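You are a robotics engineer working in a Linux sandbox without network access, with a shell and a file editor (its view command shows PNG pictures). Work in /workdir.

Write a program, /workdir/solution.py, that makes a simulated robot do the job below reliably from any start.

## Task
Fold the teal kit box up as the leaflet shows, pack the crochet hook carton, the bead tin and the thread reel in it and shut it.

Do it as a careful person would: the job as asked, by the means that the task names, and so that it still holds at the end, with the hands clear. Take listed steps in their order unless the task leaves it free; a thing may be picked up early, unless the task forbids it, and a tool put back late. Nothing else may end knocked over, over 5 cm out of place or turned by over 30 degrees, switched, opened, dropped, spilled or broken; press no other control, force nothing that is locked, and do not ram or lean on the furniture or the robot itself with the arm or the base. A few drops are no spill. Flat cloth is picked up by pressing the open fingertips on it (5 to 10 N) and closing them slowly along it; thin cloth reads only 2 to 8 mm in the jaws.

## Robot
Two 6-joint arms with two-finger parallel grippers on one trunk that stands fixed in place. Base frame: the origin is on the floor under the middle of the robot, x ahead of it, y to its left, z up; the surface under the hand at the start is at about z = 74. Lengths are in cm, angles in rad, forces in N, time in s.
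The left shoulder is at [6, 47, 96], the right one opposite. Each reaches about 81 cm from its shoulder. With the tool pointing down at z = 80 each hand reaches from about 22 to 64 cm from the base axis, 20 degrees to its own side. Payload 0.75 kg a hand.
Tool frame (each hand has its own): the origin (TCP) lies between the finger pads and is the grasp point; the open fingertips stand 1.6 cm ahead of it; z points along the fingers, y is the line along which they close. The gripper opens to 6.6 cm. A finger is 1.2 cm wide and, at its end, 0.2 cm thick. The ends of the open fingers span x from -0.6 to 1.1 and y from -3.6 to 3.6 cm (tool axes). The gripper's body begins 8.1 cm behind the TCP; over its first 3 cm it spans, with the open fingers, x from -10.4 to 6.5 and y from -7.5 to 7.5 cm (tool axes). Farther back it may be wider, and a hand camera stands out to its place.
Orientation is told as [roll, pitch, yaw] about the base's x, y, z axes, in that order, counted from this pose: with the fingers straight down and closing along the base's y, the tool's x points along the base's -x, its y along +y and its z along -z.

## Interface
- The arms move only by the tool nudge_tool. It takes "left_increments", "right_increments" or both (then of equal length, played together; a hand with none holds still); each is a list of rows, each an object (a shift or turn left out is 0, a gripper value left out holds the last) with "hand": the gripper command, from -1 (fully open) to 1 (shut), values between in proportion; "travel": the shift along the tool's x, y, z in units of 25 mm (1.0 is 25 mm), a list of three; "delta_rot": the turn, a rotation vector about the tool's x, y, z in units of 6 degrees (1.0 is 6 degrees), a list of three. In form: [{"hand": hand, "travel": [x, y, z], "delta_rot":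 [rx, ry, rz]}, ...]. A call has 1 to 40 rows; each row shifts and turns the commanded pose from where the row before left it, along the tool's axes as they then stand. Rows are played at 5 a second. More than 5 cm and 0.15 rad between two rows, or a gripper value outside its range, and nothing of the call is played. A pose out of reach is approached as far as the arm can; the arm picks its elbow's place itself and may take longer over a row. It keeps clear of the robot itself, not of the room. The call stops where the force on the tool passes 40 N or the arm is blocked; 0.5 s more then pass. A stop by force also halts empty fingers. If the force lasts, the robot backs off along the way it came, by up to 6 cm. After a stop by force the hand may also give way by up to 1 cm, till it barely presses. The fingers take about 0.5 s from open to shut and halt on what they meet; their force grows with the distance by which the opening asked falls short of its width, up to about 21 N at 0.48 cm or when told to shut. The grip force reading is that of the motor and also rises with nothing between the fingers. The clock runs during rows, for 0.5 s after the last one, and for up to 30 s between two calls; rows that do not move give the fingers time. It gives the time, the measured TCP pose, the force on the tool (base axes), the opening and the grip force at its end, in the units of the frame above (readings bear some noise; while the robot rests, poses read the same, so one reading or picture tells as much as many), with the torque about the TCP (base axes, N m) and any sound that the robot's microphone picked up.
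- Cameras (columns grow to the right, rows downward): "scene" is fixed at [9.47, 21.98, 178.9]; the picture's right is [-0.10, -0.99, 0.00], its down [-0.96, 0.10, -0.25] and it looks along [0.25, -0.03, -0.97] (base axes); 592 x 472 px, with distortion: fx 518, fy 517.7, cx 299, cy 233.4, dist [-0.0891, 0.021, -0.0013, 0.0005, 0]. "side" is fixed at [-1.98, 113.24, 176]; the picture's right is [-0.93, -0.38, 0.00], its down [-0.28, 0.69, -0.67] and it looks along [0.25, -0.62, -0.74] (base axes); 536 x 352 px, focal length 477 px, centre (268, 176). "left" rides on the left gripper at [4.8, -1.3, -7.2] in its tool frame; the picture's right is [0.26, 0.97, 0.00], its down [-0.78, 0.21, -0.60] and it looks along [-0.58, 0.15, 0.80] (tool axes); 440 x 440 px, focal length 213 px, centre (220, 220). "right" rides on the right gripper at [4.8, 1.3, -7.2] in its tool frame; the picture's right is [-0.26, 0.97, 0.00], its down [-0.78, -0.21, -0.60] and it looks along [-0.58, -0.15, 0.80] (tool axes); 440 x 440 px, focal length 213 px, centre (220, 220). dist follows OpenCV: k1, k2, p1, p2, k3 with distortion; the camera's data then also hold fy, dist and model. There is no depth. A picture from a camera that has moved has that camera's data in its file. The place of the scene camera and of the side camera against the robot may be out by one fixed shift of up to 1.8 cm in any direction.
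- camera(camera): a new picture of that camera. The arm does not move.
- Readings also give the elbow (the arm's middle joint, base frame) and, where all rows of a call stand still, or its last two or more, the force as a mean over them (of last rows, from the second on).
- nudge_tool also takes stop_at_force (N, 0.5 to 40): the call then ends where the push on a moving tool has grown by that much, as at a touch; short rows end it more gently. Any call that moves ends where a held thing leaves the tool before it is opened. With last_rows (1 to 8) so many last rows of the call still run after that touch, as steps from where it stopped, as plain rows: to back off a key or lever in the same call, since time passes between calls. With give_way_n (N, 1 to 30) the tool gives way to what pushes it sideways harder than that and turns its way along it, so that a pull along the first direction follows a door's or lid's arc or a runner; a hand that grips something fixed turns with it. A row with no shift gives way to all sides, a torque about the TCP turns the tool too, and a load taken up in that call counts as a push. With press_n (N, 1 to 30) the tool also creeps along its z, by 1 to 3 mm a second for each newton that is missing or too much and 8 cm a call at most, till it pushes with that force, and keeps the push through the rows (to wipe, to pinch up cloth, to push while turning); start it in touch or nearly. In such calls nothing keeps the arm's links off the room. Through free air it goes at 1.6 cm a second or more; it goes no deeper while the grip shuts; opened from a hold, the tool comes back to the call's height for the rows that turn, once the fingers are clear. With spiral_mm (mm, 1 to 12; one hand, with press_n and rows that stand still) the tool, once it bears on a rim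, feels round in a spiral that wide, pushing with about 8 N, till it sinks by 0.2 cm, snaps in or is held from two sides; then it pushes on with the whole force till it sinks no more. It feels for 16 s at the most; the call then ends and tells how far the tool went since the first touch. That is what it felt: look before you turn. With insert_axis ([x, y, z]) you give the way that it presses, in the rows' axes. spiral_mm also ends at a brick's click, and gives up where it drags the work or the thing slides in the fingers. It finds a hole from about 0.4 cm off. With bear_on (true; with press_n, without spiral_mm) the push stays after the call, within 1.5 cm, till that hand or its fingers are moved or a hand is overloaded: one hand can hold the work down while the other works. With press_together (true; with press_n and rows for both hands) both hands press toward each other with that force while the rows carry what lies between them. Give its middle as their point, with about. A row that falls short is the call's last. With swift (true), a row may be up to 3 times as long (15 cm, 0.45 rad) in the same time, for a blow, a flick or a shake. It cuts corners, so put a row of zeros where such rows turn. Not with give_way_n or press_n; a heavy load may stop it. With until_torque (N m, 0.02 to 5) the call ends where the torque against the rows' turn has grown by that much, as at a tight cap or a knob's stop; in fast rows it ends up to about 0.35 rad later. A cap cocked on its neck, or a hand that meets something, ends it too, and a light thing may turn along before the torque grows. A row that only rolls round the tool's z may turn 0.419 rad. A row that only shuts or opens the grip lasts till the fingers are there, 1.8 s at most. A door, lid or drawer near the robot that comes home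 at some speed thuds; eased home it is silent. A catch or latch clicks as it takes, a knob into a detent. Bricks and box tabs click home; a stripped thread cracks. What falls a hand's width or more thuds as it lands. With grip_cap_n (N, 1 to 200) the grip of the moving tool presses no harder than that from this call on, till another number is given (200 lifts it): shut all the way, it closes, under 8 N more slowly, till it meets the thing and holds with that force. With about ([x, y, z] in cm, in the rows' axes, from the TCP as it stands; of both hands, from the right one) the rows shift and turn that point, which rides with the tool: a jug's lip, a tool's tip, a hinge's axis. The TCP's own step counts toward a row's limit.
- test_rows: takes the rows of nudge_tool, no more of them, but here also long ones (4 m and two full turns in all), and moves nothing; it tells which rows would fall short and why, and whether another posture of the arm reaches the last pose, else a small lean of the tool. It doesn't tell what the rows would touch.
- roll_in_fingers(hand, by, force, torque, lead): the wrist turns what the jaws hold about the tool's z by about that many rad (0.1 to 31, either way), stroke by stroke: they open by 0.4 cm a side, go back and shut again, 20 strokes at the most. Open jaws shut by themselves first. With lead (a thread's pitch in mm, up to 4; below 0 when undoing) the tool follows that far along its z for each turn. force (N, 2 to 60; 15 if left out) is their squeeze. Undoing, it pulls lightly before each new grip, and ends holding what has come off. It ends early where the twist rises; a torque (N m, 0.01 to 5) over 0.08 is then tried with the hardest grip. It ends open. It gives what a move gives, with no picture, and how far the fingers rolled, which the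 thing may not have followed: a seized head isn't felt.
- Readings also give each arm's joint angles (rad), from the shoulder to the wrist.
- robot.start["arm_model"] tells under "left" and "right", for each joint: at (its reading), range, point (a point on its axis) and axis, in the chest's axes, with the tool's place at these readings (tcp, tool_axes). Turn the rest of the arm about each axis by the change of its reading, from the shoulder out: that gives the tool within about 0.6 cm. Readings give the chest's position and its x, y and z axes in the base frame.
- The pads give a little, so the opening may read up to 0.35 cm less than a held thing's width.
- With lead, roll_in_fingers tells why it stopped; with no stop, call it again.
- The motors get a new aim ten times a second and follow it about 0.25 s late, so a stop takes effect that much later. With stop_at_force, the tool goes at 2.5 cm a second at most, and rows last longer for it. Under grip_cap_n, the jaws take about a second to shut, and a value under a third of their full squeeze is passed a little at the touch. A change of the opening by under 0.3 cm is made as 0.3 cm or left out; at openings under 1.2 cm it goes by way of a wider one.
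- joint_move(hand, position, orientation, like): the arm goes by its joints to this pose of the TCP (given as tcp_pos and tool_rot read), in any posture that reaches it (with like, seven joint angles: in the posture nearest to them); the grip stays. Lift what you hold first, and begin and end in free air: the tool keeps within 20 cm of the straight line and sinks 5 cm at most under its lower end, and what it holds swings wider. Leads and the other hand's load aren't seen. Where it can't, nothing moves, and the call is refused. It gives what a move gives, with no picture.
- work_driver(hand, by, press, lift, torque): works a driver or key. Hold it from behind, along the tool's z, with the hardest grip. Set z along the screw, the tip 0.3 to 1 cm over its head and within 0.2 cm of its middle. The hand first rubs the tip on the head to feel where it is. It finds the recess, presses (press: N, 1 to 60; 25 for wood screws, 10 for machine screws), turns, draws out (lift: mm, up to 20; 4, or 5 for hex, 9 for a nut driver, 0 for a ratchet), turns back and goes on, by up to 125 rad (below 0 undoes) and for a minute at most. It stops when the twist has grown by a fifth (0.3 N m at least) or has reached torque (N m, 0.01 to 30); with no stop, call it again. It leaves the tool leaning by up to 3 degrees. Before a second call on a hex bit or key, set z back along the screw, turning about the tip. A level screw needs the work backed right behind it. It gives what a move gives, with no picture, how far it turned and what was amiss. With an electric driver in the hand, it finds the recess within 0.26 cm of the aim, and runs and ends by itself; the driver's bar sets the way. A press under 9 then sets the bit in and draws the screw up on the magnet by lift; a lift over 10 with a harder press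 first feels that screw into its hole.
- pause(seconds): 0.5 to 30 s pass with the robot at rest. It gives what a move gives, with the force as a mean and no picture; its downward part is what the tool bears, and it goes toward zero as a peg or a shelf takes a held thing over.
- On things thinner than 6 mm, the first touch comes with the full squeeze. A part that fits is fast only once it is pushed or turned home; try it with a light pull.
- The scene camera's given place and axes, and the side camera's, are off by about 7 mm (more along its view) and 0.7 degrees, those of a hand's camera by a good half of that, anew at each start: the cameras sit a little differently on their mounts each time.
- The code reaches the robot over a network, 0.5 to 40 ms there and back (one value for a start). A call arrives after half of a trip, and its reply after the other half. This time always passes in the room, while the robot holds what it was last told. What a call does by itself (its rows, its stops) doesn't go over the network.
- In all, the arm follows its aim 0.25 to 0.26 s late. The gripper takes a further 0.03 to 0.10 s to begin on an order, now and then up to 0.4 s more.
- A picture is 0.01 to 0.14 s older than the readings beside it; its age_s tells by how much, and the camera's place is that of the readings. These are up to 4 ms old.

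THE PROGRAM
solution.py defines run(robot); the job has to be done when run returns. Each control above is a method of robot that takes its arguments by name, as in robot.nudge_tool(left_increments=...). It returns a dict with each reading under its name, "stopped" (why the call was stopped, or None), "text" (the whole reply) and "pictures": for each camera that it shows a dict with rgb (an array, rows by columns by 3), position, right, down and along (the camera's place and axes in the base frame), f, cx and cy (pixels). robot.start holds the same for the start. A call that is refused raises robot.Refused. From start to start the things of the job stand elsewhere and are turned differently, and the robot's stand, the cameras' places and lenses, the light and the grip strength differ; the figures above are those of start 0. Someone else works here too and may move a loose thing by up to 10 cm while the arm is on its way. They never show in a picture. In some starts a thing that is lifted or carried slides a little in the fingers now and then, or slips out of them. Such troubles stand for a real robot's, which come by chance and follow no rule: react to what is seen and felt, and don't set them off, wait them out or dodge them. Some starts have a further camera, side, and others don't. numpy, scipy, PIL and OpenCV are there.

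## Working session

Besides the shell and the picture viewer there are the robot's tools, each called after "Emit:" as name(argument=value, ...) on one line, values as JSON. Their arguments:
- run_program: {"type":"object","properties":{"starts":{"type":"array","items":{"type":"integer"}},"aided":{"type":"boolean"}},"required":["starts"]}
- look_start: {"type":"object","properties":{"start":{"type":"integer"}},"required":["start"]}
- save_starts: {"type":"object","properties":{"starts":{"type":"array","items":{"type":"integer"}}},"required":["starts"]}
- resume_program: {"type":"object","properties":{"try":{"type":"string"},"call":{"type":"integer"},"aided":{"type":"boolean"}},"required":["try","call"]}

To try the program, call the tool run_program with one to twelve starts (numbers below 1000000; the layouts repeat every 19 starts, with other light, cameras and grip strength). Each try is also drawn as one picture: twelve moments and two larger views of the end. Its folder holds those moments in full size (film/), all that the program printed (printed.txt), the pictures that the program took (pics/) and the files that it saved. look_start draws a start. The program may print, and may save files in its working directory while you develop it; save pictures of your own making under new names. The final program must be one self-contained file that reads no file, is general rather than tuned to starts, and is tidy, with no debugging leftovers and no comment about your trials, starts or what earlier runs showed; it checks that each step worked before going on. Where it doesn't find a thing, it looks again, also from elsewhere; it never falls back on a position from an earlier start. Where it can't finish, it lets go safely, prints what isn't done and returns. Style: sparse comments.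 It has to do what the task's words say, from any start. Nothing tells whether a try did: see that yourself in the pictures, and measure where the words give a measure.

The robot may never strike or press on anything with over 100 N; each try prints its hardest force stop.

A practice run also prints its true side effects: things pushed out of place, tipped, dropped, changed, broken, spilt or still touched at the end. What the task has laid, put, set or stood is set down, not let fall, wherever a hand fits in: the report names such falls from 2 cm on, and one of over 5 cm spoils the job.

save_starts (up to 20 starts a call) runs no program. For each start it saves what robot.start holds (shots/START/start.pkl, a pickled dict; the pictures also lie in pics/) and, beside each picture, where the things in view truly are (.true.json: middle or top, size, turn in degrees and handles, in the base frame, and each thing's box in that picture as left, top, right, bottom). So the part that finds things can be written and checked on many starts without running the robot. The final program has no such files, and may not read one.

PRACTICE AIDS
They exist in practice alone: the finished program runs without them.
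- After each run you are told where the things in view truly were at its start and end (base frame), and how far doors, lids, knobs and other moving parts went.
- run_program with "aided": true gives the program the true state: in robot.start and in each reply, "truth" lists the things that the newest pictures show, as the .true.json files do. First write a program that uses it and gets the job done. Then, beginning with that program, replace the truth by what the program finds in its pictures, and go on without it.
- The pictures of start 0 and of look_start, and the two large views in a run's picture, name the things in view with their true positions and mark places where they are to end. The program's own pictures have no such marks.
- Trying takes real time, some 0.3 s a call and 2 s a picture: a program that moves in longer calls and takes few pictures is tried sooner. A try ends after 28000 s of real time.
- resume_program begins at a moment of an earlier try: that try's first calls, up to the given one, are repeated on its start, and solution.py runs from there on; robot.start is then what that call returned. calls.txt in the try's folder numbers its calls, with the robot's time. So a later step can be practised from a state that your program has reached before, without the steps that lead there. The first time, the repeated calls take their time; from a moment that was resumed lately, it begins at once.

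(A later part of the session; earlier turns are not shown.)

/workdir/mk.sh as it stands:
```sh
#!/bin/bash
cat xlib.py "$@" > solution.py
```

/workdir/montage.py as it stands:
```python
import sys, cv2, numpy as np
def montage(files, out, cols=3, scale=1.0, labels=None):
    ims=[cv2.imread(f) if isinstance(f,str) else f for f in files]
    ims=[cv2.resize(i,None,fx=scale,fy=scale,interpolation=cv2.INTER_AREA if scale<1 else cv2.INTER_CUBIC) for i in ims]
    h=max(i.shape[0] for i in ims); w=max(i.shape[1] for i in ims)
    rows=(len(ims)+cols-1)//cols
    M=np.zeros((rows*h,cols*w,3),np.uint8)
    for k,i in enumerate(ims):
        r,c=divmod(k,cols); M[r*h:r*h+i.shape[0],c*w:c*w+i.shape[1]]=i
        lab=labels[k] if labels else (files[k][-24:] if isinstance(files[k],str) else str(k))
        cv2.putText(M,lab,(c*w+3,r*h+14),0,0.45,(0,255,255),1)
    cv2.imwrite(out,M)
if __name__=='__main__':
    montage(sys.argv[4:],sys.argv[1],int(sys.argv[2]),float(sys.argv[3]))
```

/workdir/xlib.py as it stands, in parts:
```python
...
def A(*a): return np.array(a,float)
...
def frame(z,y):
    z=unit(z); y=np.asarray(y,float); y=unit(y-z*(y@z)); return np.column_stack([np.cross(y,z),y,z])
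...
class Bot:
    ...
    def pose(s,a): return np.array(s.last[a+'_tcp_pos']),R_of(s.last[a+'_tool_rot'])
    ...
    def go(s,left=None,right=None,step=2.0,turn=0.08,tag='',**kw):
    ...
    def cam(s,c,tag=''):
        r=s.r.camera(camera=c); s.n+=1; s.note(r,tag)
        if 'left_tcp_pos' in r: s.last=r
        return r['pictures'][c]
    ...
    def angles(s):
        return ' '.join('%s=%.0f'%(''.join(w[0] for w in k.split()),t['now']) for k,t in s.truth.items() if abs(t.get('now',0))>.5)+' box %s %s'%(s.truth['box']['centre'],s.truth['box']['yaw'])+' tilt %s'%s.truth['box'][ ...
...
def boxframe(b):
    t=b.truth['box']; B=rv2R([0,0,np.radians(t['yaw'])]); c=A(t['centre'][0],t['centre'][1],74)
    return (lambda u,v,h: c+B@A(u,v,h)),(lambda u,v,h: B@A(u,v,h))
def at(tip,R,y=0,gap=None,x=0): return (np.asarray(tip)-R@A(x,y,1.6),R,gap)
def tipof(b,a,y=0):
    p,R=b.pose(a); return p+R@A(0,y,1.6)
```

View /workdir/v/m.png

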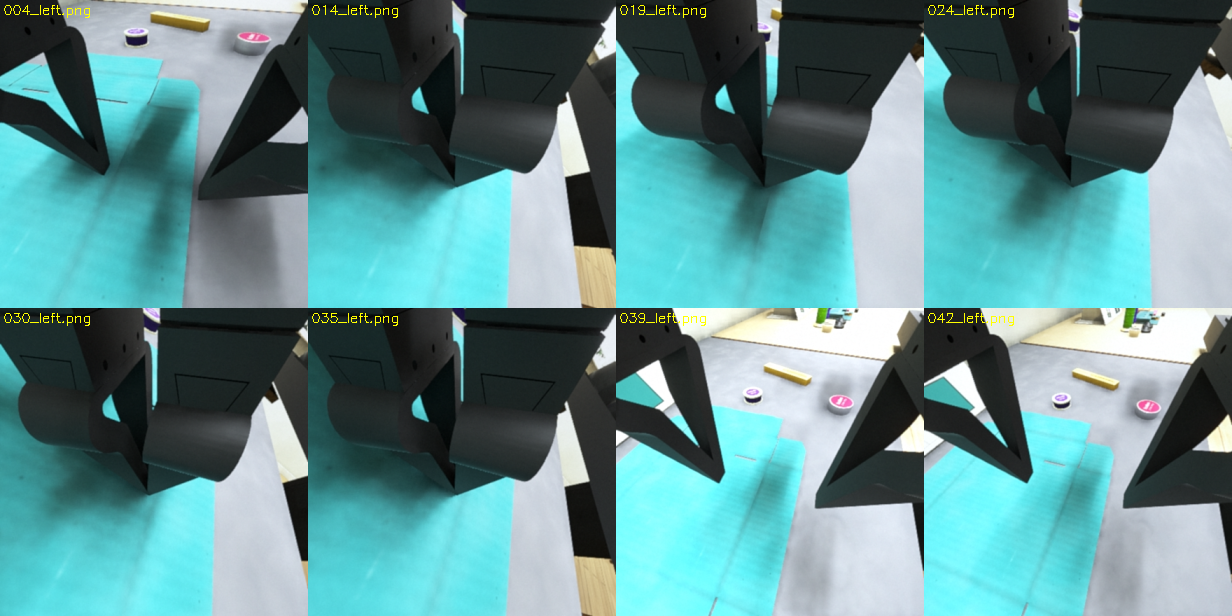

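```bash
cd /workdir && cat xlib.py && cat e4.py && ls runs
```

```text
import numpy as np, cv2, json, pickle
from scipy.spatial.transform import Rotation as Rot
R0=np.diag([-1.,1,-1])
def R_of(rpy): return Rot.from_euler('xyz',rpy).as_matrix()@R0
def rpy_of(R): return Rot.from_matrix(R@R0).as_euler('xyz')
def rv2R(v): return Rot.from_rotvec(v).as_matrix()
def A(*a): return np.array(a,float)
def unit(v): return np.asarray(v,float)/np.linalg.norm(v)
def frame(z,y):
    z=unit(z); y=np.asarray(y,float); y=unit(y-z*(y@z)); return np.column_stack([np.cross(y,z),y,z])
def grip(gap): return float(np.clip(1-2*gap/6.6,-1,1))
SH={'left':A(6,47,96),'right':A(6,-47,96)}
def ik(a,p,R):
    w=p-20*R[:,2]-SH[a]; r=np.hypot(w[0],w[1]); d=np.hypot(r,w[2]); L1,L2=30.594,30.0
    if d>L1+L2-.05: return None
    psi=np.arctan2(w[1],w[0])
    el=np.arctan2(w[2],r)+np.arccos((L1*L1+d*d-L2*L2)/(2*L1*d))
    q2=np.pi/2-el-np.arctan2(6,30); q4=np.arccos((d*d-L1*L1-L2*L2)/(2*L1*L2))
    e=A(np.cos(psi),np.sin(psi),0); n=A(-e[1],e[0],0)
    f=e*np.cos(el-q4)+A(0,0,1)*np.sin(el-q4); dn=np.cross(n,f)
    z=R[:,2]; q6=np.arccos(np.clip(z@f,-1,1)); roll=np.arctan2(z@n,z@dn)
    n6=unit(np.cross(f,z)); q7=np.arctan2(np.cross(n6,R[:,1])@z,n6@R[:,1])
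    return A(psi,q2,q4,roll,q6,q7,d)
def fk(a,q):
    psi,q2,q4,roll,q6,q7=q[:6]; el=np.pi/2-q2-np.arctan2(6,30); up=A(0,0,1)
    e=A(np.cos(psi),np.sin(psi),0); n=A(-e[1],e[0],0)
    f=e*np.cos(el-q4)+up*np.sin(el-q4); dn=np.cross(n,f)
    w=SH[a]+30.594*(e*np.cos(el)+up*np.sin(el))+30*f
    z=f*np.cos(q6)+np.sin(q6)*(dn*np.cos(roll)+n*np.sin(roll)); n6=unit(np.cross(f,z))
    y=n6*np.cos(q7)+np.cross(z,n6)*np.sin(q7)
    return w+20*z,np.column_stack([np.cross(y,z),y,z])
def loads(q):
    el=np.pi/2-q[1]-np.arctan2(6,30); r1=np.cos(el); r2=np.cos(el-q[2])
    r3=np.cos(el-q[2])*np.cos(q[4])+np.sin(el-q[2])*np.sin(q[4])*np.cos(q[3])
    return r1,r2,r3
def band(q):
    r1,r2,r3=loads(q); g1=r1+.6*r2+.15*r3; g2=r2+.25*r3
    return A(-.002,-.0267+.0136*g1,-.0173+.0105*g2,-.004,-.0055,-.004),A(.004,-.0007+.0257*g1,.0032+.0063*g2,.004,.0047,.004)
def wrap(x): return (x+np.pi)%(2*np.pi)-np.pi
class Bot:
    def __init__(s,robot):
        s.r=robot; s.last=robot.start; s.cmd={}; s.des={}; s.log=[]; s.n=0; s.truth={}
        for a in ('left','right'): s.sync(a)
        s.note(robot.start,'start')
    def pose(s,a): return np.array(s.last[a+'_tcp_pos']),R_of(s.last[a+'_tool_rot'])
    def sync(s,a): s.cmd[a]=s.pose(a); s.des.pop(a,None)
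    def note(s,r,tag):
        for t in r.get('truth',[]) or []: s.truth[t['name'].replace('teal kit box ','').replace('teal kit ','')]=t
        s.log.append(dict(r,tag=tag,cmd=dict(s.cmd),n=s.n))
    def save(s): pickle.dump(s.log,open('log.pkl','wb'))
    def rows(s,a,way,step,turn):
        p,R=s.cmd[a]; out=[]
        for w in way:
            q,S=np.array(w[0],float),w[1]
            rv=Rot.from_matrix(R.T@S).as_rotvec()
            n=int(max(1,np.ceil(np.linalg.norm(q-p)/step-1e-6),np.ceil(np.linalg.norm(rv)/turn-1e-6)))
            Rk=R
            for k in range(n):
                r={'travel':[float(v) for v in Rk.T@(q-p)/n/2.5],'delta_rot':[float(v) for v in rv/n/np.radians(6)]}
                if len(w)>2 and w[2] is not None: r['hand']=grip(w[2])
                out.append(r); Rk=Rk@rv2R(rv/n)
            p,R=q,S
        return out,(p,R)
    def move(s,left=None,right=None,step=3.0,turn=0.12,tag='',**kw):
        rows={};end={}
        for a,w in (('left',left),('right',right)):
            if w: rows[a],end[a]=s.rows(a,w,step,turn)
        n=max(len(v) for v in rows.values())
        for a in rows: rows[a]+=[{'travel':[0,0,0]}]*(n-len(rows[a]))
        for k in range(0,n,40):
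            r=s.r.nudge_tool(**{a+'_increments':v[k:k+40] for a,v in rows.items()},**kw); s.n+=1
            s.last=r
            extra=[l for l in r['text'].split('\n') if not l.startswith(('left_','right_','chest','time_s','left joints','right joints'))]
            if r['stopped'] or extra: print('   >>',s.n,r['stopped'],extra)
            cut=bool(r['stopped']) or 'out of reach' in r['text']
            if cut: break
        for a in rows:
            if cut: s.sync(a)
            else: s.cmd[a]=end[a]
        s.note(r,tag); return r
    def go(s,left=None,right=None,step=2.0,turn=0.08,tag='',**kw):
        W={}
        for a,way in (('left',left),('right',right)):
            if not way: continue
            p,R=s.des.get(a) or s.pose(a); qp=ik(a,*s.pose(a))[:6]; out=[]
            e=np.clip(wrap(qp-ik(a,*s.cmd[a])[:6]),*band(qp)) if ik(a,*s.cmd[a]) is not None else np.zeros(6)
            first=True
            for w in way:
                q,S=np.array(w[0],float),w[1]; rv=Rot.from_matrix(R.T@S).as_rotvec()
                n=int(max(1,np.ceil(np.linalg.norm(q-p)/step-1e-6),np.ceil(np.linalg.norm(rv)/turn-1e-6)))
                for k in range(1,n+1):
                    j=ik(a,p+(q-p)*k/n,R@rv2R(rv*k/n))
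                    if j is None or j[1]>1.21 or j[4]<.15 or j[4]>2.15 or abs(j[5])>3.0: raise RuntimeError('unreachable %s %s %s'%(a,q,j))
                    j=j[:6]; lo,hi=band(j)
                    if first and a in s.des: qp=ik(a,p,R)[:6]
                    first=False
                    e=np.clip(e-wrap(j-qp)*8,lo,hi); qp=j
                    out.append(fk(a,j-e)+(w[2] if len(w)>2 else None,))
                p,R=q,S
            W[a]=out; s.des[a]=(p,R)
        return s.move(step=4.9,turn=.145,tag=tag,**W,**kw)
    def cam(s,c,tag=''):
        r=s.r.camera(camera=c); s.n+=1; s.note(r,tag)
        if 'left_tcp_pos' in r: s.last=r
        return r['pictures'][c]
    def show(s,a,tag=''):
        p,R=s.pose(a); q,S=s.des.get(a) or s.cmd[a]
        print(s.n,tag,a,'p',p.round(2),'err',(p-q).round(2),np.degrees(Rot.from_matrix(R@S.T).as_rotvec()).round(1),'F',s.last[a+'_contact_force'],'gap',s.last[a+'_finger_gap'])
    def angles(s):
        return ' '.join('%s=%.0f'%(''.join(w[0] for w in k.split()),t['now']) for k,t in s.truth.items() if abs(t.get('now',0))>.5)+' box %s %s'%(s.truth['box']['centre'],s.truth['box']['yaw'])+' tilt %s'%s.truth['box']['tilt']
def run(robot):
    b=Bot(robot)
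    try: job(b)
    finally: b.save()
def boxframe(b):
    t=b.truth['box']; B=rv2R([0,0,np.radians(t['yaw'])]); c=A(t['centre'][0],t['centre'][1],74)
    return (lambda u,v,h: c+B@A(u,v,h)),(lambda u,v,h: B@A(u,v,h))
def at(tip,R,y=0,gap=None,x=0): return (np.asarray(tip)-R@A(x,y,1.6),R,gap)
def tipof(b,a,y=0):
    p,R=b.pose(a); return p+R@A(0,y,1.6)
def job(b):
    def RL(deg):
        t=np.radians(deg); return frame(D(-np.sin(t),0,-np.cos(t)),D(1,0,0))
    def st(tag): print(tag,'gap',b.last['left_finger_gap'],b.angles(),'gf',b.last['left_gripper_force'],b.last['left_contact_force'])
    depth,v=.9,0
    P,D=boxframe(b)
    u0=-7.75
    b.go(left=[at(P(u0,v,6),RL(0),3.3,6.6),at(P(u0,v,1.5),RL(0),3.3)])
    b.go(left=[at(P(u0,v,-depth),RL(0),3.3)],step=.5); b.cam('left')
    w=at(P(u0,v,-depth),RL(0),3.3)
    b.go(left=[(w[0],w[1],5.6)]*4); st('pinch'); u0-=.45
    def T(deg,g,c=None): return at(P(u0,v,-depth),RL(deg),g/2,c)
    b.go(left=[T(10,5.7)],turn=.03); st(10)
    b.go(left=[T(25,5.6,5.3)],turn=.05); st(25)
    b.go(left=[T(45,5.4,5.0)],turn=.05); st(45)
    g=5.4
    for cyc,top in enumerate((40,10,20,30,40)):
        b.go(left=[T(b_deg if cyc else 45,x,x) for x in np.arange(g+.5,6.6,.5)]+[T(4,6.6,6.6)],grip_cap_n=200); st('open')
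        th=np.radians(b.truth['left side']['now']); g=max(.5+5.4*np.cos(th),.6)
        b.go(left=[T(4,x,x) for x in np.arange(6.1,g+.3,-.5)]+[T(4,g,0)]*8,grip_cap_n=8); st('close')
        g=b.last['left_finger_gap']
        b.go(left=[T(top,g)],turn=.05); st(top); b_deg=top; g=b.last['left_finger_gap']
        b.cam('left')
    b.go(left=[T(b_deg,x,x) for x in np.arange(g+.5,6.6,.5)]+[T(4,6.6,6.6)],grip_cap_n=200); st('open')
    b.go(left=[at(P(u0,v,10),RL(0),3.3)]); b.cam('left'); st('off')
    b.r.pause(seconds=30); b.cam('left'); st('30s')
002_start0
003_start0
004_start0
005_start2
006_start8
007_start3
008_start11
008_start3
009_start5
010_start5
011_start10
012_start10
013_start10
```

View /workdir/start0/pics/000_scene.png

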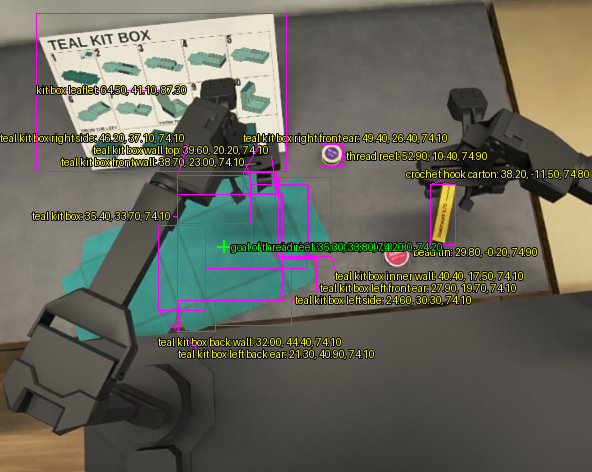

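View /workdir/start0/pics/000_side.png

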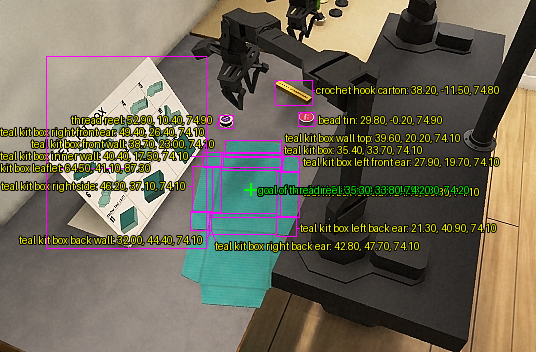

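```bash
cd /workdir && ls v runs/013_start10 runs/002_start0/pics runs/003_start0/pics; cat pm.py; cat tab.py; cat shots/0/pics/000_scene.true.json | head -c 3500
```

```text
runs/002_start0/pics:
000_left.json
000_left.png
000_right.json
000_right.png
000_scene.json
000_scene.png
000_side.json
000_side.png
002_left.json
002_left.png
005_left.json
005_left.png
007_left.json
007_left.png
009_left.json
009_left.png
011_left.json
011_left.png
014_left.json
014_left.png
016_left.json
016_left.png
018_left.json
018_left.png
020_left.json
020_left.png
023_left.json
023_left.png
025_left.json
025_left.png

runs/003_start0/pics:
000_left.json
000_left.png
000_right.json
000_right.png
000_scene.json
000_scene.png
000_side.json
000_side.png
002_left.json
002_left.png
005_left.json
005_left.png
007_left.json
007_left.png
009_left.json
009_left.png
011_left.json
011_left.png
014_left.json
014_left.png
016_left.json
016_left.png
018_left.json
018_left.png
020_left.json
020_left.png
023_left.json
023_left.png
025_left.json
025_left.png
027_left.json
027_left.png
030_left.json
030_left.png
032_left.json
032_left.png
034_left.json
034_left.png
037_left.json
037_left.png
039_left.json
039_left.png
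041_left.json
041_left.png
043_left.json
043_left.png
045_left.json
045_left.png
048_left.json
048_left.png
050_left.json
050_left.png
052_left.json
052_left.png

runs/013_start10:
calls.txt
film
film.png
log.pkl
pics
printed.txt
solution.py

v:
m.png
m2.png
import glob,cv2,sys
from montage import montage
run=sorted(glob.glob('runs/*'))[-1] if sys.argv[1]=='-' else glob.glob('runs/%03d_*'%int(sys.argv[1]))[0]
fs=[f for f in sorted(glob.glob(run+'/pics/*.png')) if '/000_' not in f]
if len(sys.argv)>4: fs=eval('fs'+sys.argv[4]) if ':' in sys.argv[4] else [fs[i] for i in eval(sys.argv[4])]
ims=[cv2.imread(f) for f in fs]
ims=[cv2.rotate(i,cv2.ROTATE_180) if ('left' in f or 'right' in f) else i for i,f in zip(ims,fs)]
montage(ims,'v/m.png',int(sys.argv[2]),float(sys.argv[3]),[f.split('/')[-1] for f in fs]); print(len(fs))
import json,glob,pickle,numpy as np
for s in range(19):
    T={}
    for f in glob.glob(f'shots/{s}/pics/*.true.json'):
        for t in json.load(open(f))['things']: T[t['name']]=t
    d=pickle.load(open(f'shots/{s}/start.pkl','rb'))
    g=lambda n:(T[n]['centre'],T[n]['yaw']) if n in T else None
    print(s,'box',g('teal kit box'),T['teal kit box']['size'],'leaf',g('kit box leaflet'),'\n    cart',g('crochet hook carton'),T['crochet hook carton']['size'],'tin',g('bead tin'),T['bead tin']['size'],'reel',g('thread reel'),T['thread reel']['size'], list(d['pictures']), d['pictures']['scene']['position'], d['left_tcp_pos'], d['right_tcp_pos'],d['chest position'])
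names=set()
for f in glob.glob(f'shots/*/pics/*.true.json'):
    for t in json.load(open(f))['things']: names.add(t['name'])
print(names)
{"time_s": 0.0, "things": [{"name": "teal kit box", "centre": [35.4, 33.7, 74.1], "size": [17.2, 16.9, 0.2], "yaw": 17.0, "tilt": 0, "foot_top_z": [74.0, 74.2], "box": [177, 194, 282, 300]}, {"name": "crochet hook carton", "centre": [38.2, -11.5, 74.8], "size": [14.0, 2.6, 1.7], "yaw": -20.0, "tilt": 0, "foot_top_z": [74.0, 75.7], "box": [430, 184, 455, 244]}, {"name": "teal kit box inside", "top": [35.3, 33.8, 74.2], "size": [14.6, 13.6], "yaw": 17.0}, {"name": "bead tin", "centre": [29.8, -0.2, 74.9], "size": [4.9, 4.9, 1.8], "yaw": -77.0, "tilt": 0, "foot_top_z": [74.0, 75.8], "box": [383, 243, 409, 267]}, {"name": "thread reel", "centre": [52.9, 10.4, 74.9], "size": [4.2, 4.2, 1.8], "yaw": -125.0, "tilt": 0, "foot_top_z": [74.0, 75.8], "box": [321, 144, 342, 166]}, {"name": "teal kit box front wall", "centre": [38.7, 23.0, 74.1], "moves": "turns", "axis": [-0.95, -0.3, 0.0], "pivot": [37.9, 25.6, 74.1], "now": -0.0, "shut_open": [90.0, 0.0], "box": [251, 184, 307, 268]}, {"name": "teal kit box wall top", "centre": [39.6, 20.2, 74.1], "moves": "turns", "axis": [-0.95, -0.3, 0.0], "pivot": [39.5, 20.5, 74.1], "now": -0.0, "shut_open": [90.0, 0.0], "box": [275, 185, 308, 256]}, {"name": "teal kit box inner wall", "centre": [40.4, 17.5, 74.1], "handles": [[41.0, 15.7, 74.1]], "moves": "turns", "axis": [-0.95, -0.3, 0.0], "pivot": [39.6, 20.0, 74.1], "now": -0.0, "shut_open": [90.0, 0.0], "box": [278, 177, 331, 256]}, {"name": "teal kit box right front ear", "centre": [49.4, 26.4, 74.1], "handles": [[49.7, 24.1, 74.1]], "moves": "turns", "axis": [-0.95, -0.3, 0.0], "pivot": [48.6, 29.2, 74.1], "now": -0.0, "shut_open": [90.0, 0.0], "box":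 [243, 172, 276, 193]}, {"name": "teal kit box right side", "centre": [46.2, 37.1, 74.1], "moves": "turns", "axis": [0.3, -0.95, 0.0], "pivot": [43.6, 36.3, 74.1], "now": -0.0, "shut_open": [90.0, 0.0], "box": [177, 175, 250, 223]}, {"name": "teal kit box left front ear", "centre": [27.9, 19.7, 74.1], "handles": [[29.6, 17.9, 74.1]], "moves": "turns", "axis": [-0.95, -0.3, 0.0], "pivot": [27.0, 22.5, 74.1], "now": -0.0, "shut_open": [90.0, 0.0], "box": [282, 258, 316, 291]}, {"name": "teal kit box left side", "centre": [24.6, 30.3, 74.1], "moves": "turns", "axis": [-0.3, 0.95, 0.0], "pivot": [27.2, 31.1, 74.1], "now": -0.0, "shut_open": [90.0, 0.0], "box": [205, 268, 291, 325]}, {"name": "teal kit box back wall", "centre": [32.0, 44.4, 74.1], "moves": "turns", "axis": [0.95, 0.3, 0.0], "pivot": [32.8, 41.8, 74.1], "now": -0.0, "shut_open": [90.0, 0.0], "box": [158, 225, 205, 310]}, {"name": "teal kit box right back ear", "centre": [42.8, 47.7, 74.1], "handles": [[41.7, 49.7, 74.1]], "moves": "turns", "axis": [0.95, 0.3, 0.0], "pivot": [43.7, 44.9, 74.1], "now": 0.0, "shut_open": [90.0, 0.0]}, {"name": "teal kit box left back ear", "centre": [21.3, 40.9, 74.1], "handles": [[21.7, 43.4, 74.1]], "moves": "turns", "axis": [0.95, 0.3, 0.0], "pivot": [22.1, 38.2, 74.1], "now": 0.0, "shut_open": [90.0, 0.0], "box": [178, 300, 215, 331]}, {"name": "kit box leaflet", "centre": [64.5, 41.1, 87.3], "size": [42.0, 19.3, 26.5], "yaw": -90.0, "tilt": 0, "foot_top_z": [74.0, 100.5], "box": [36, 13, 286, 171]}]}
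```

```bash
cd /workdir && cat > leaf.py <<'E'
import cv2,glob,json,numpy as np
best=[]
for s in range(19):
    for f in glob.glob(f'shots/{s}/pics/*.true.json'):
        for t in json.load(open(f))['things']:
            if t['name']=='kit box leaflet' and 'box' in t:
                b=t['box']; best.append(((b[2]-b[0])*(b[3]-b[1]),f,b))
best.sort(reverse=True)
for b in best[:12]: print(b)
E
python3 leaf.py
```

```text
(59541, 'shots/0/pics/000_left.true.json', [93, 202, 360, 425])
(39500, 'shots/0/pics/000_scene.true.json', [36, 13, 286, 171])
(30720, 'shots/0/pics/000_side.true.json', [46, 56, 206, 248])
(285, 'shots/0/pics/000_right.true.json', [421, 248, 440, 263])
```

View /workdir/runs/013_start10/film.png

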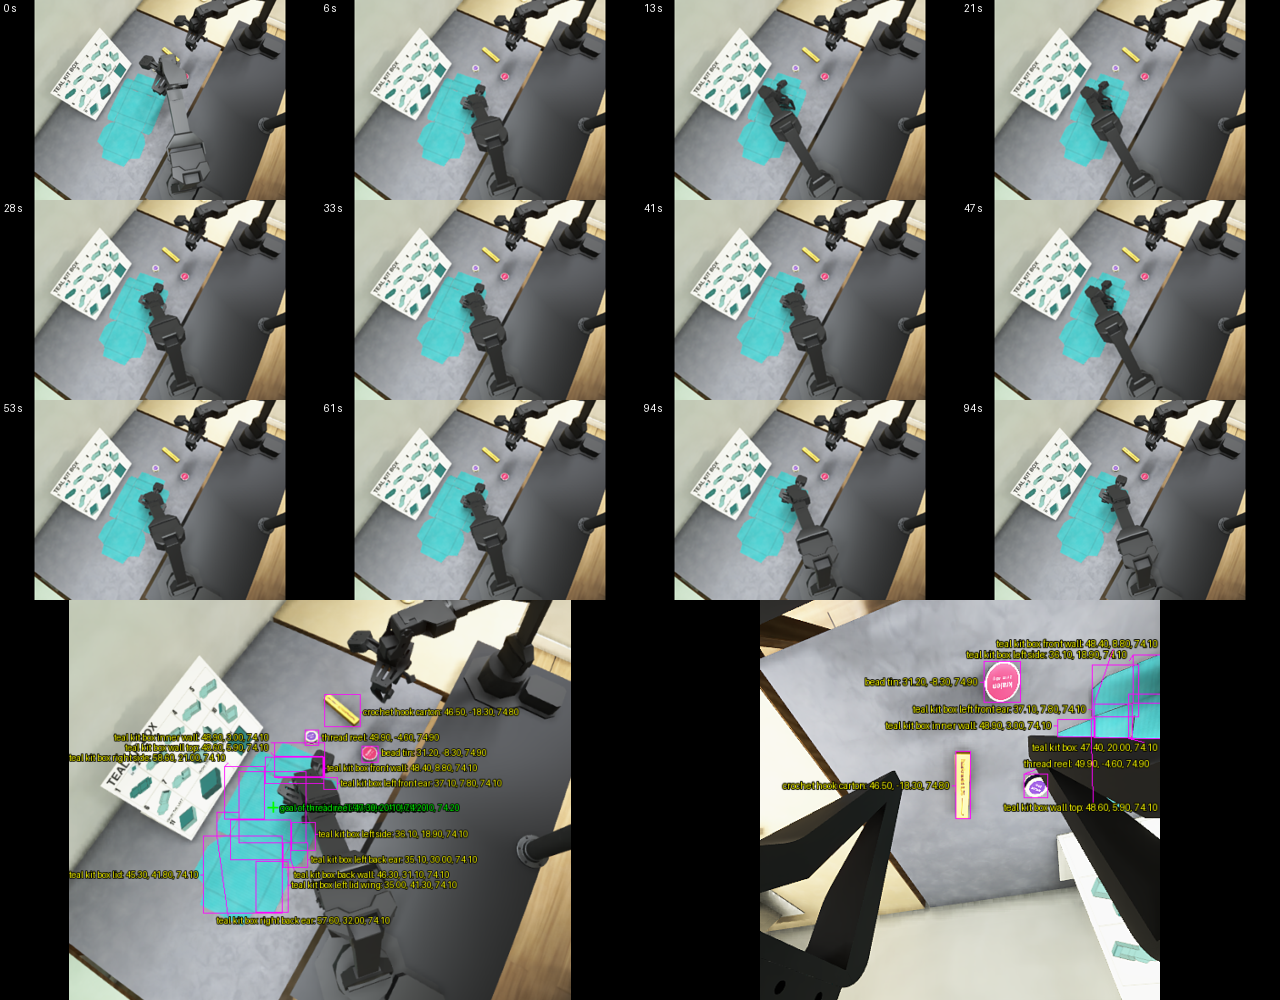

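```bash
cd /workdir && python3 -c "
import cv2
a=cv2.imread('shots/0/pics/000_scene.png')[0:180,25:295]
b=cv2.rotate(cv2.imread('shots/0/pics/000_left.png'),cv2.ROTATE_180)[0:250,70:360]
c=cv2.imread('shots/0/pics/000_side.png')[50:255,40:215]
import numpy as np
H=600
ims=[cv2.resize(i,(int(i.shape[1]*H/i.shape[0]),H),interpolation=cv2.INTER_CUBIC) for i in (a,b)]
cv2.imwrite('v/m.png',np.hstack(ims))
"
```

```text
(no output)
```

View /workdir/v/m.png

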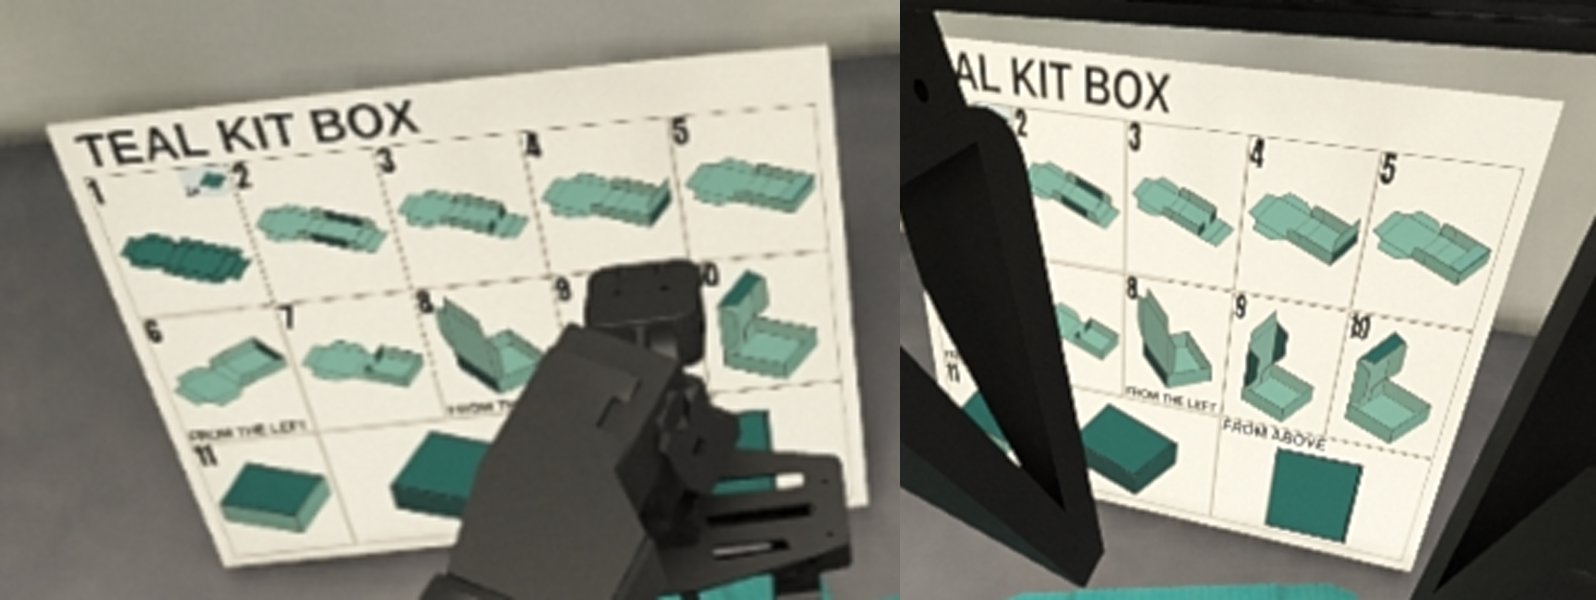

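```bash
cd /workdir && cat > e5.py <<'E'
def job(b):
    def ang(): return b.truth['left side']['now']
    def L(k): return b.last['left_'+k]
    first=True
    for phi0,depth,cap1,cap2,turn in [(0,.9,14,7,.04),(-2,.9,14,7,.04),(2,.9,14,7,.04),(-4,.9,14,7,.04),(4,.9,14,7,.04),(0,1.4,14,7,.04),(0,.9,14,4,.04),(0,.9,14,10,.04),(0,.9,14,14,.04),(0,.9,14,7,.1),(0,.9,10,10,.1),(0,.6,8,8,.04)]:
        P,D=boxframe(b)
        def RL(deg):
            t=np.radians(deg); return frame(D(-np.sin(t),0,-np.cos(t)),D(1,0,0))
        u0=-7.75; v=0
        c=P(u0-3.3,v,0)
        b.go(left=[at(c+A(0,0,6 if first else 3),RL(phi0),0,6.6),at(c+A(0,0,1.2),RL(phi0))],grip_cap_n=200)
        if first: b.cam('left')
        first=False
        b.go(left=[at(c+A(0,0,-depth),RL(phi0))],step=.5)
        z=tipof(b,'left')[2]; p,R=b.pose('left'); roll=np.degrees(np.arcsin(R[2,1]))
        w=at(c+A(0,0,-depth),RL(phi0))
        b.go(left=[(w[0],w[1],0)]*5,grip_cap_n=cap1); g=L('finger_gap'); s='%s z %.2f roll %.1f pinch g %.2f f %.1f'%((phi0,depth,cap1,cap2,turn),z,-roll,g,L('gripper_force'))
        if g>4.5:
            b.go(left=[(w[0],w[1],0)]*2,grip_cap_n=cap2); g=L('finger_gap')
            tip=w[0]+w[1]@A(0,g/2,1.6)
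            for deg in (8,20):
                b.go(left=[at(tip,RL(deg),g/2)],turn=turn,grip_cap_n=cap2); s+=' | %d: a %.0f g %.2f f %.1f'%(deg,ang(),L('finger_gap'),L('gripper_force'))
                if L('finger_gap')<4.5: break
        p,R=b.des['left']
        b.go(left=[(p+A(0,0,2.5),R,None if L('finger_gap')<4.5 else 6.6)],grip_cap_n=200)
        print(s,'->',b.angles())
E
./mk.sh e5.py; python3 -c "import mujoco" 2>&1 | tail -1
```

```text
(no output)
```

Emit:
run_program(starts=[10], aided=true)

```text
start 10: the program ran to its end; ended at 113 s after 79 calls; force stops 5, the hardest at 46 N; side effects: none; picture: runs/014_start10/film.png
truly, at the start (base frame, cm): teal kit box middle [47.3, 21.6, 74.1], turned 9.0 degrees; crochet hook carton middle [46.5, -18.3, 74.8], turned -16.0 degrees; teal kit box inside top [47.3, 21.7, 74.2], turned 9.0 degrees; bead tin middle [31.2, -8.3, 74.9], turned -99.0 degrees; thread reel middle [49.9, -4.6, 74.9], turned -127.0 degrees; teal kit box left side middle [36.1, 19.8, 74.1], turned to -0.0 degrees (shut 90.0, open 0.0); teal kit box left front ear middle [37.9, 8.8, 74.1], turned to -0.0 degrees (shut 90.0, open 0.0); teal kit box left back ear middle [34.4, 30.8, 74.1], turned to 0.0 degrees (shut 90.0, open 0.0); teal kit box front wall middle [49.1, 10.6, 74.1], turned to -0.0 degrees (shut 90.0, open 0.0); teal kit box wall top middle [49.5, 7.7, 74.1], turned to -0.0 degrees (shut 90.0, open 0.0); teal kit box inner wall middle [50.0, 4.8, 74.1], turned to -0.0 degrees (shut 90.0, open 0.0); teal kit box back wall middle [45.5, 32.6, 74.1], turned to -0.0 degrees (shut 90.0, open 0.0); teal kit box left lid wing middle [33.5, 42.0, 74.1], turned to 0.0 degrees (shut 90.0,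 open 0.0); teal kit box right side middle [58.5, 23.4, 74.1], turned to -0.0 degrees (shut 90.0, open 0.0); teal kit box right front ear middle [60.2, 12.4, 74.1], turned to -0.0 degrees (shut 90.0, open 0.0); teal kit box lid middle [43.8, 43.3, 74.1], turned to 0.0 degrees (shut 90.0, open 0.0)
truly, at the end (base frame, cm): teal kit box middle [49.7, 17.0, 74.1], turned 9.0 degrees; crochet hook carton middle [46.5, -18.3, 74.8], turned -16.0 degrees; teal kit box inside top [49.7, 17.1, 74.2], turned 9.0 degrees; bead tin middle [31.2, -8.3, 74.9], turned -99.0 degrees; thread reel middle [50.3, -5.2, 74.9], turned -132.0 degrees; teal kit box left side middle [38.6, 15.1, 74.7], turned to 12.5 degrees (shut 90.0, open 0.0); teal kit box left back ear middle [36.8, 26.1, 74.7], turned to 0.5 degrees (shut 90.0, open 0.0); teal kit box left front ear middle [40.5, 4.1, 74.7], turned to 0.2 degrees (shut 90.0, open 0.0); teal kit box back wall middle [47.9, 28.0, 74.1], turned to 0.0 degrees (shut 90.0, open 0.0); teal kit box front wall middle [51.5, 5.9, 74.1], turned to 0.1 degrees (shut 90.0, open 0.0); teal kit box wall top middle [52.0, 3.0, 74.1], turned to -0.1 degrees (shut 90.0, open 0.0); teal kit box inner wall middle [52.5, 0.2, 74.1], turned to -0.0 degrees (shut 90.0, open 0.0); teal kit box left lid wing middle [35.8, 37.3, 74.1], turned to 0.1 degrees (shut 90.0, open 0.0); teal kit box right side middle [60.9, 18.8, 74.1], turned to 0.2 degrees (shut 90.0, open 0.0); teal kit box lid middle [46.1, 38.6, 74.1], turned to -0.0 degrees (shut 90.0, open 0.0); teal kit box right back ear middle [59.0, 29.8, 74.1], turned to 0.4 degrees (shut 90.0, open 0.0)
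truly, parts that move: teal kit box left side turns from 90 (shut) to 0 (open) degrees: -0 at the start, -0 to 33.1 on the way, 12.5 at the end; teal kit box left front ear turns from 90 (shut) to 0 (open) degrees: -0 at the start, -0 to 0.4 on the way, 0.2 at the end; teal kit box left back ear turns from 90 (shut) to 0 (open) degrees: 0 at the start, 0 to 0.7 on the way, 0.5 at the end; teal kit box front wall turns from 90 (shut) to 0 (open) degrees: -0 at the start, -0 to 0.2 on the way, 0.1 at the end; teal kit box wall top turns from 90 (shut) to 0 (open) degrees: -0 at the start, -0.1 to -0 on the way, -0.1 at the end; teal kit box inner wall turns from 90 (shut) to 0 (open) degrees: -0 at the start, -0.1 to -0 on the way, -0 at the end; teal kit box back wall turns from 90 (shut) to 0 (open) degrees: -0 at the start, -0 to 0.2 on the way, 0 at the end; teal kit box left lid wing turns from 90 (shut) to 0 (open) degrees: 0 at the start, 0 to 0.2 on the way, 0.1 at the end
 5, the hardest at 46 N']
   >> 49 None ['stops so far: 5, the hardest at 46 N']
   >> 50 None ['stops so far: 5, the hardest at 46 N']
   >> 51 None ['stops so far: 5, the hardest at 46 N']
(0, 0.9, 14, 10, 0.04) z 74.20 roll -0.9 pinch g 5.97 f 12.1 | 8: a 17 g 5.93 f 9.7 | 20: a 29 g 5.13 f 10.3 -> ls=9 lbe=1 box [46.7, 18.2, 74.1] 8.0 tilt 0
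   >> 52 None ['stops so far: 5, the hardest at 46 N']
   >> 53 None ['stops so far: 5, the hardest at 46 N']
   >> 54 None ['stops so far: 5, the hardest at 46 N']
   >> 55 None ['stops so far: 5, the hardest at 46 N']
   >> 56 None ['stops so far: 5, the hardest at 46 N']
   >> 57 None ['stops so far: 5, the hardest at 46 N']
   >> 58 None ['stops so far: 5, the hardest at 46 N']
(0, 0.9, 14, 14, 0.04) z 74.19 roll -0.9 pinch g 5.93 f 11.9 | 8: a 18 g 5.59 f 12.1 | 20: a 30 g 5.09 f 12.2 -> ls=10 lbe=1 box [47.6, 17.9, 74.1] 9.0 tilt 0
   >> 59 None ['stops so far: 5, the hardest at 46 N']
   >> 60 None ['stops so far: 5, the hardest at 46 N']
   >> 61 None ['stops so far: 5, the hardest at 46 N']
   >> 62 None ['stops so far: 5, the hardest at 46 N']
   >> 63 None ['stops so far: 5, the hardest at 46 N']
   >> 64 None ['stops so far: 5, the hardest at 46 N']
   >> 65 None ['stops so far: 5, the hardest at 46 N']
(0, 0.9, 14, 7, 0.1) z 74.22 roll -0.7 pinch g 5.97 f 12.3 | 8: a 18 g 5.93 f 5.4 | 20: a 32 g 5.66 f 5.0 -> ls=11 lbe=1 box [48.0, 17.7, 74.1] 9.0 tilt 0
   >> 66 None ['stops so far: 5, the hardest at 46 N']
   >> 67 None ['stops so far: 5, the hardest at 46 N']
   >> 68 None ['stops so far: 5, the hardest at 46 N']
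   >> 69 None ['stops so far: 5, the hardest at 46 N']
   >> 70 None ['stops so far: 5, the hardest at 46 N']
   >> 71 None ['stops so far: 5, the hardest at 46 N']
   >> 72 None ['stops so far: 5, the hardest at 46 N']
(0, 0.9, 10, 10, 0.1) z 74.19 roll -0.8 pinch g 5.81 f 10.5 | 8: a 21 g 5.70 f 9.8 | 20: a 33 g 5.02 f 8.5 -> ls=12 box [48.9, 17.3, 74.1] 9.0 tilt 0
   >> 73 None ['stops so far: 5, the hardest at 46 N']
   >> 74 None ['stops so far: 5, the hardest at 46 N']
   >> 75 None ['stops so far: 5, the hardest at 46 N']
   >> 76 None ['stops so far: 5, the hardest at 46 N']
   >> 77 None ['stops so far: 5, the hardest at 46 N']
   >> 78 None ['stops so far: 5, the hardest at 46 N']
   >> 79 None ['stops so far: 5, the hardest at 46 N']
(0, 0.6, 8, 8, 0.04) z 74.21 roll -0.5 pinch g 5.85 f 8.5 | 8: a 22 g 5.66 f 6.3 | 20: a 33 g 4.98 f 8.5 -> ls=12 box [49.7, 17.0, 74.1] 9.0 tilt 0
```

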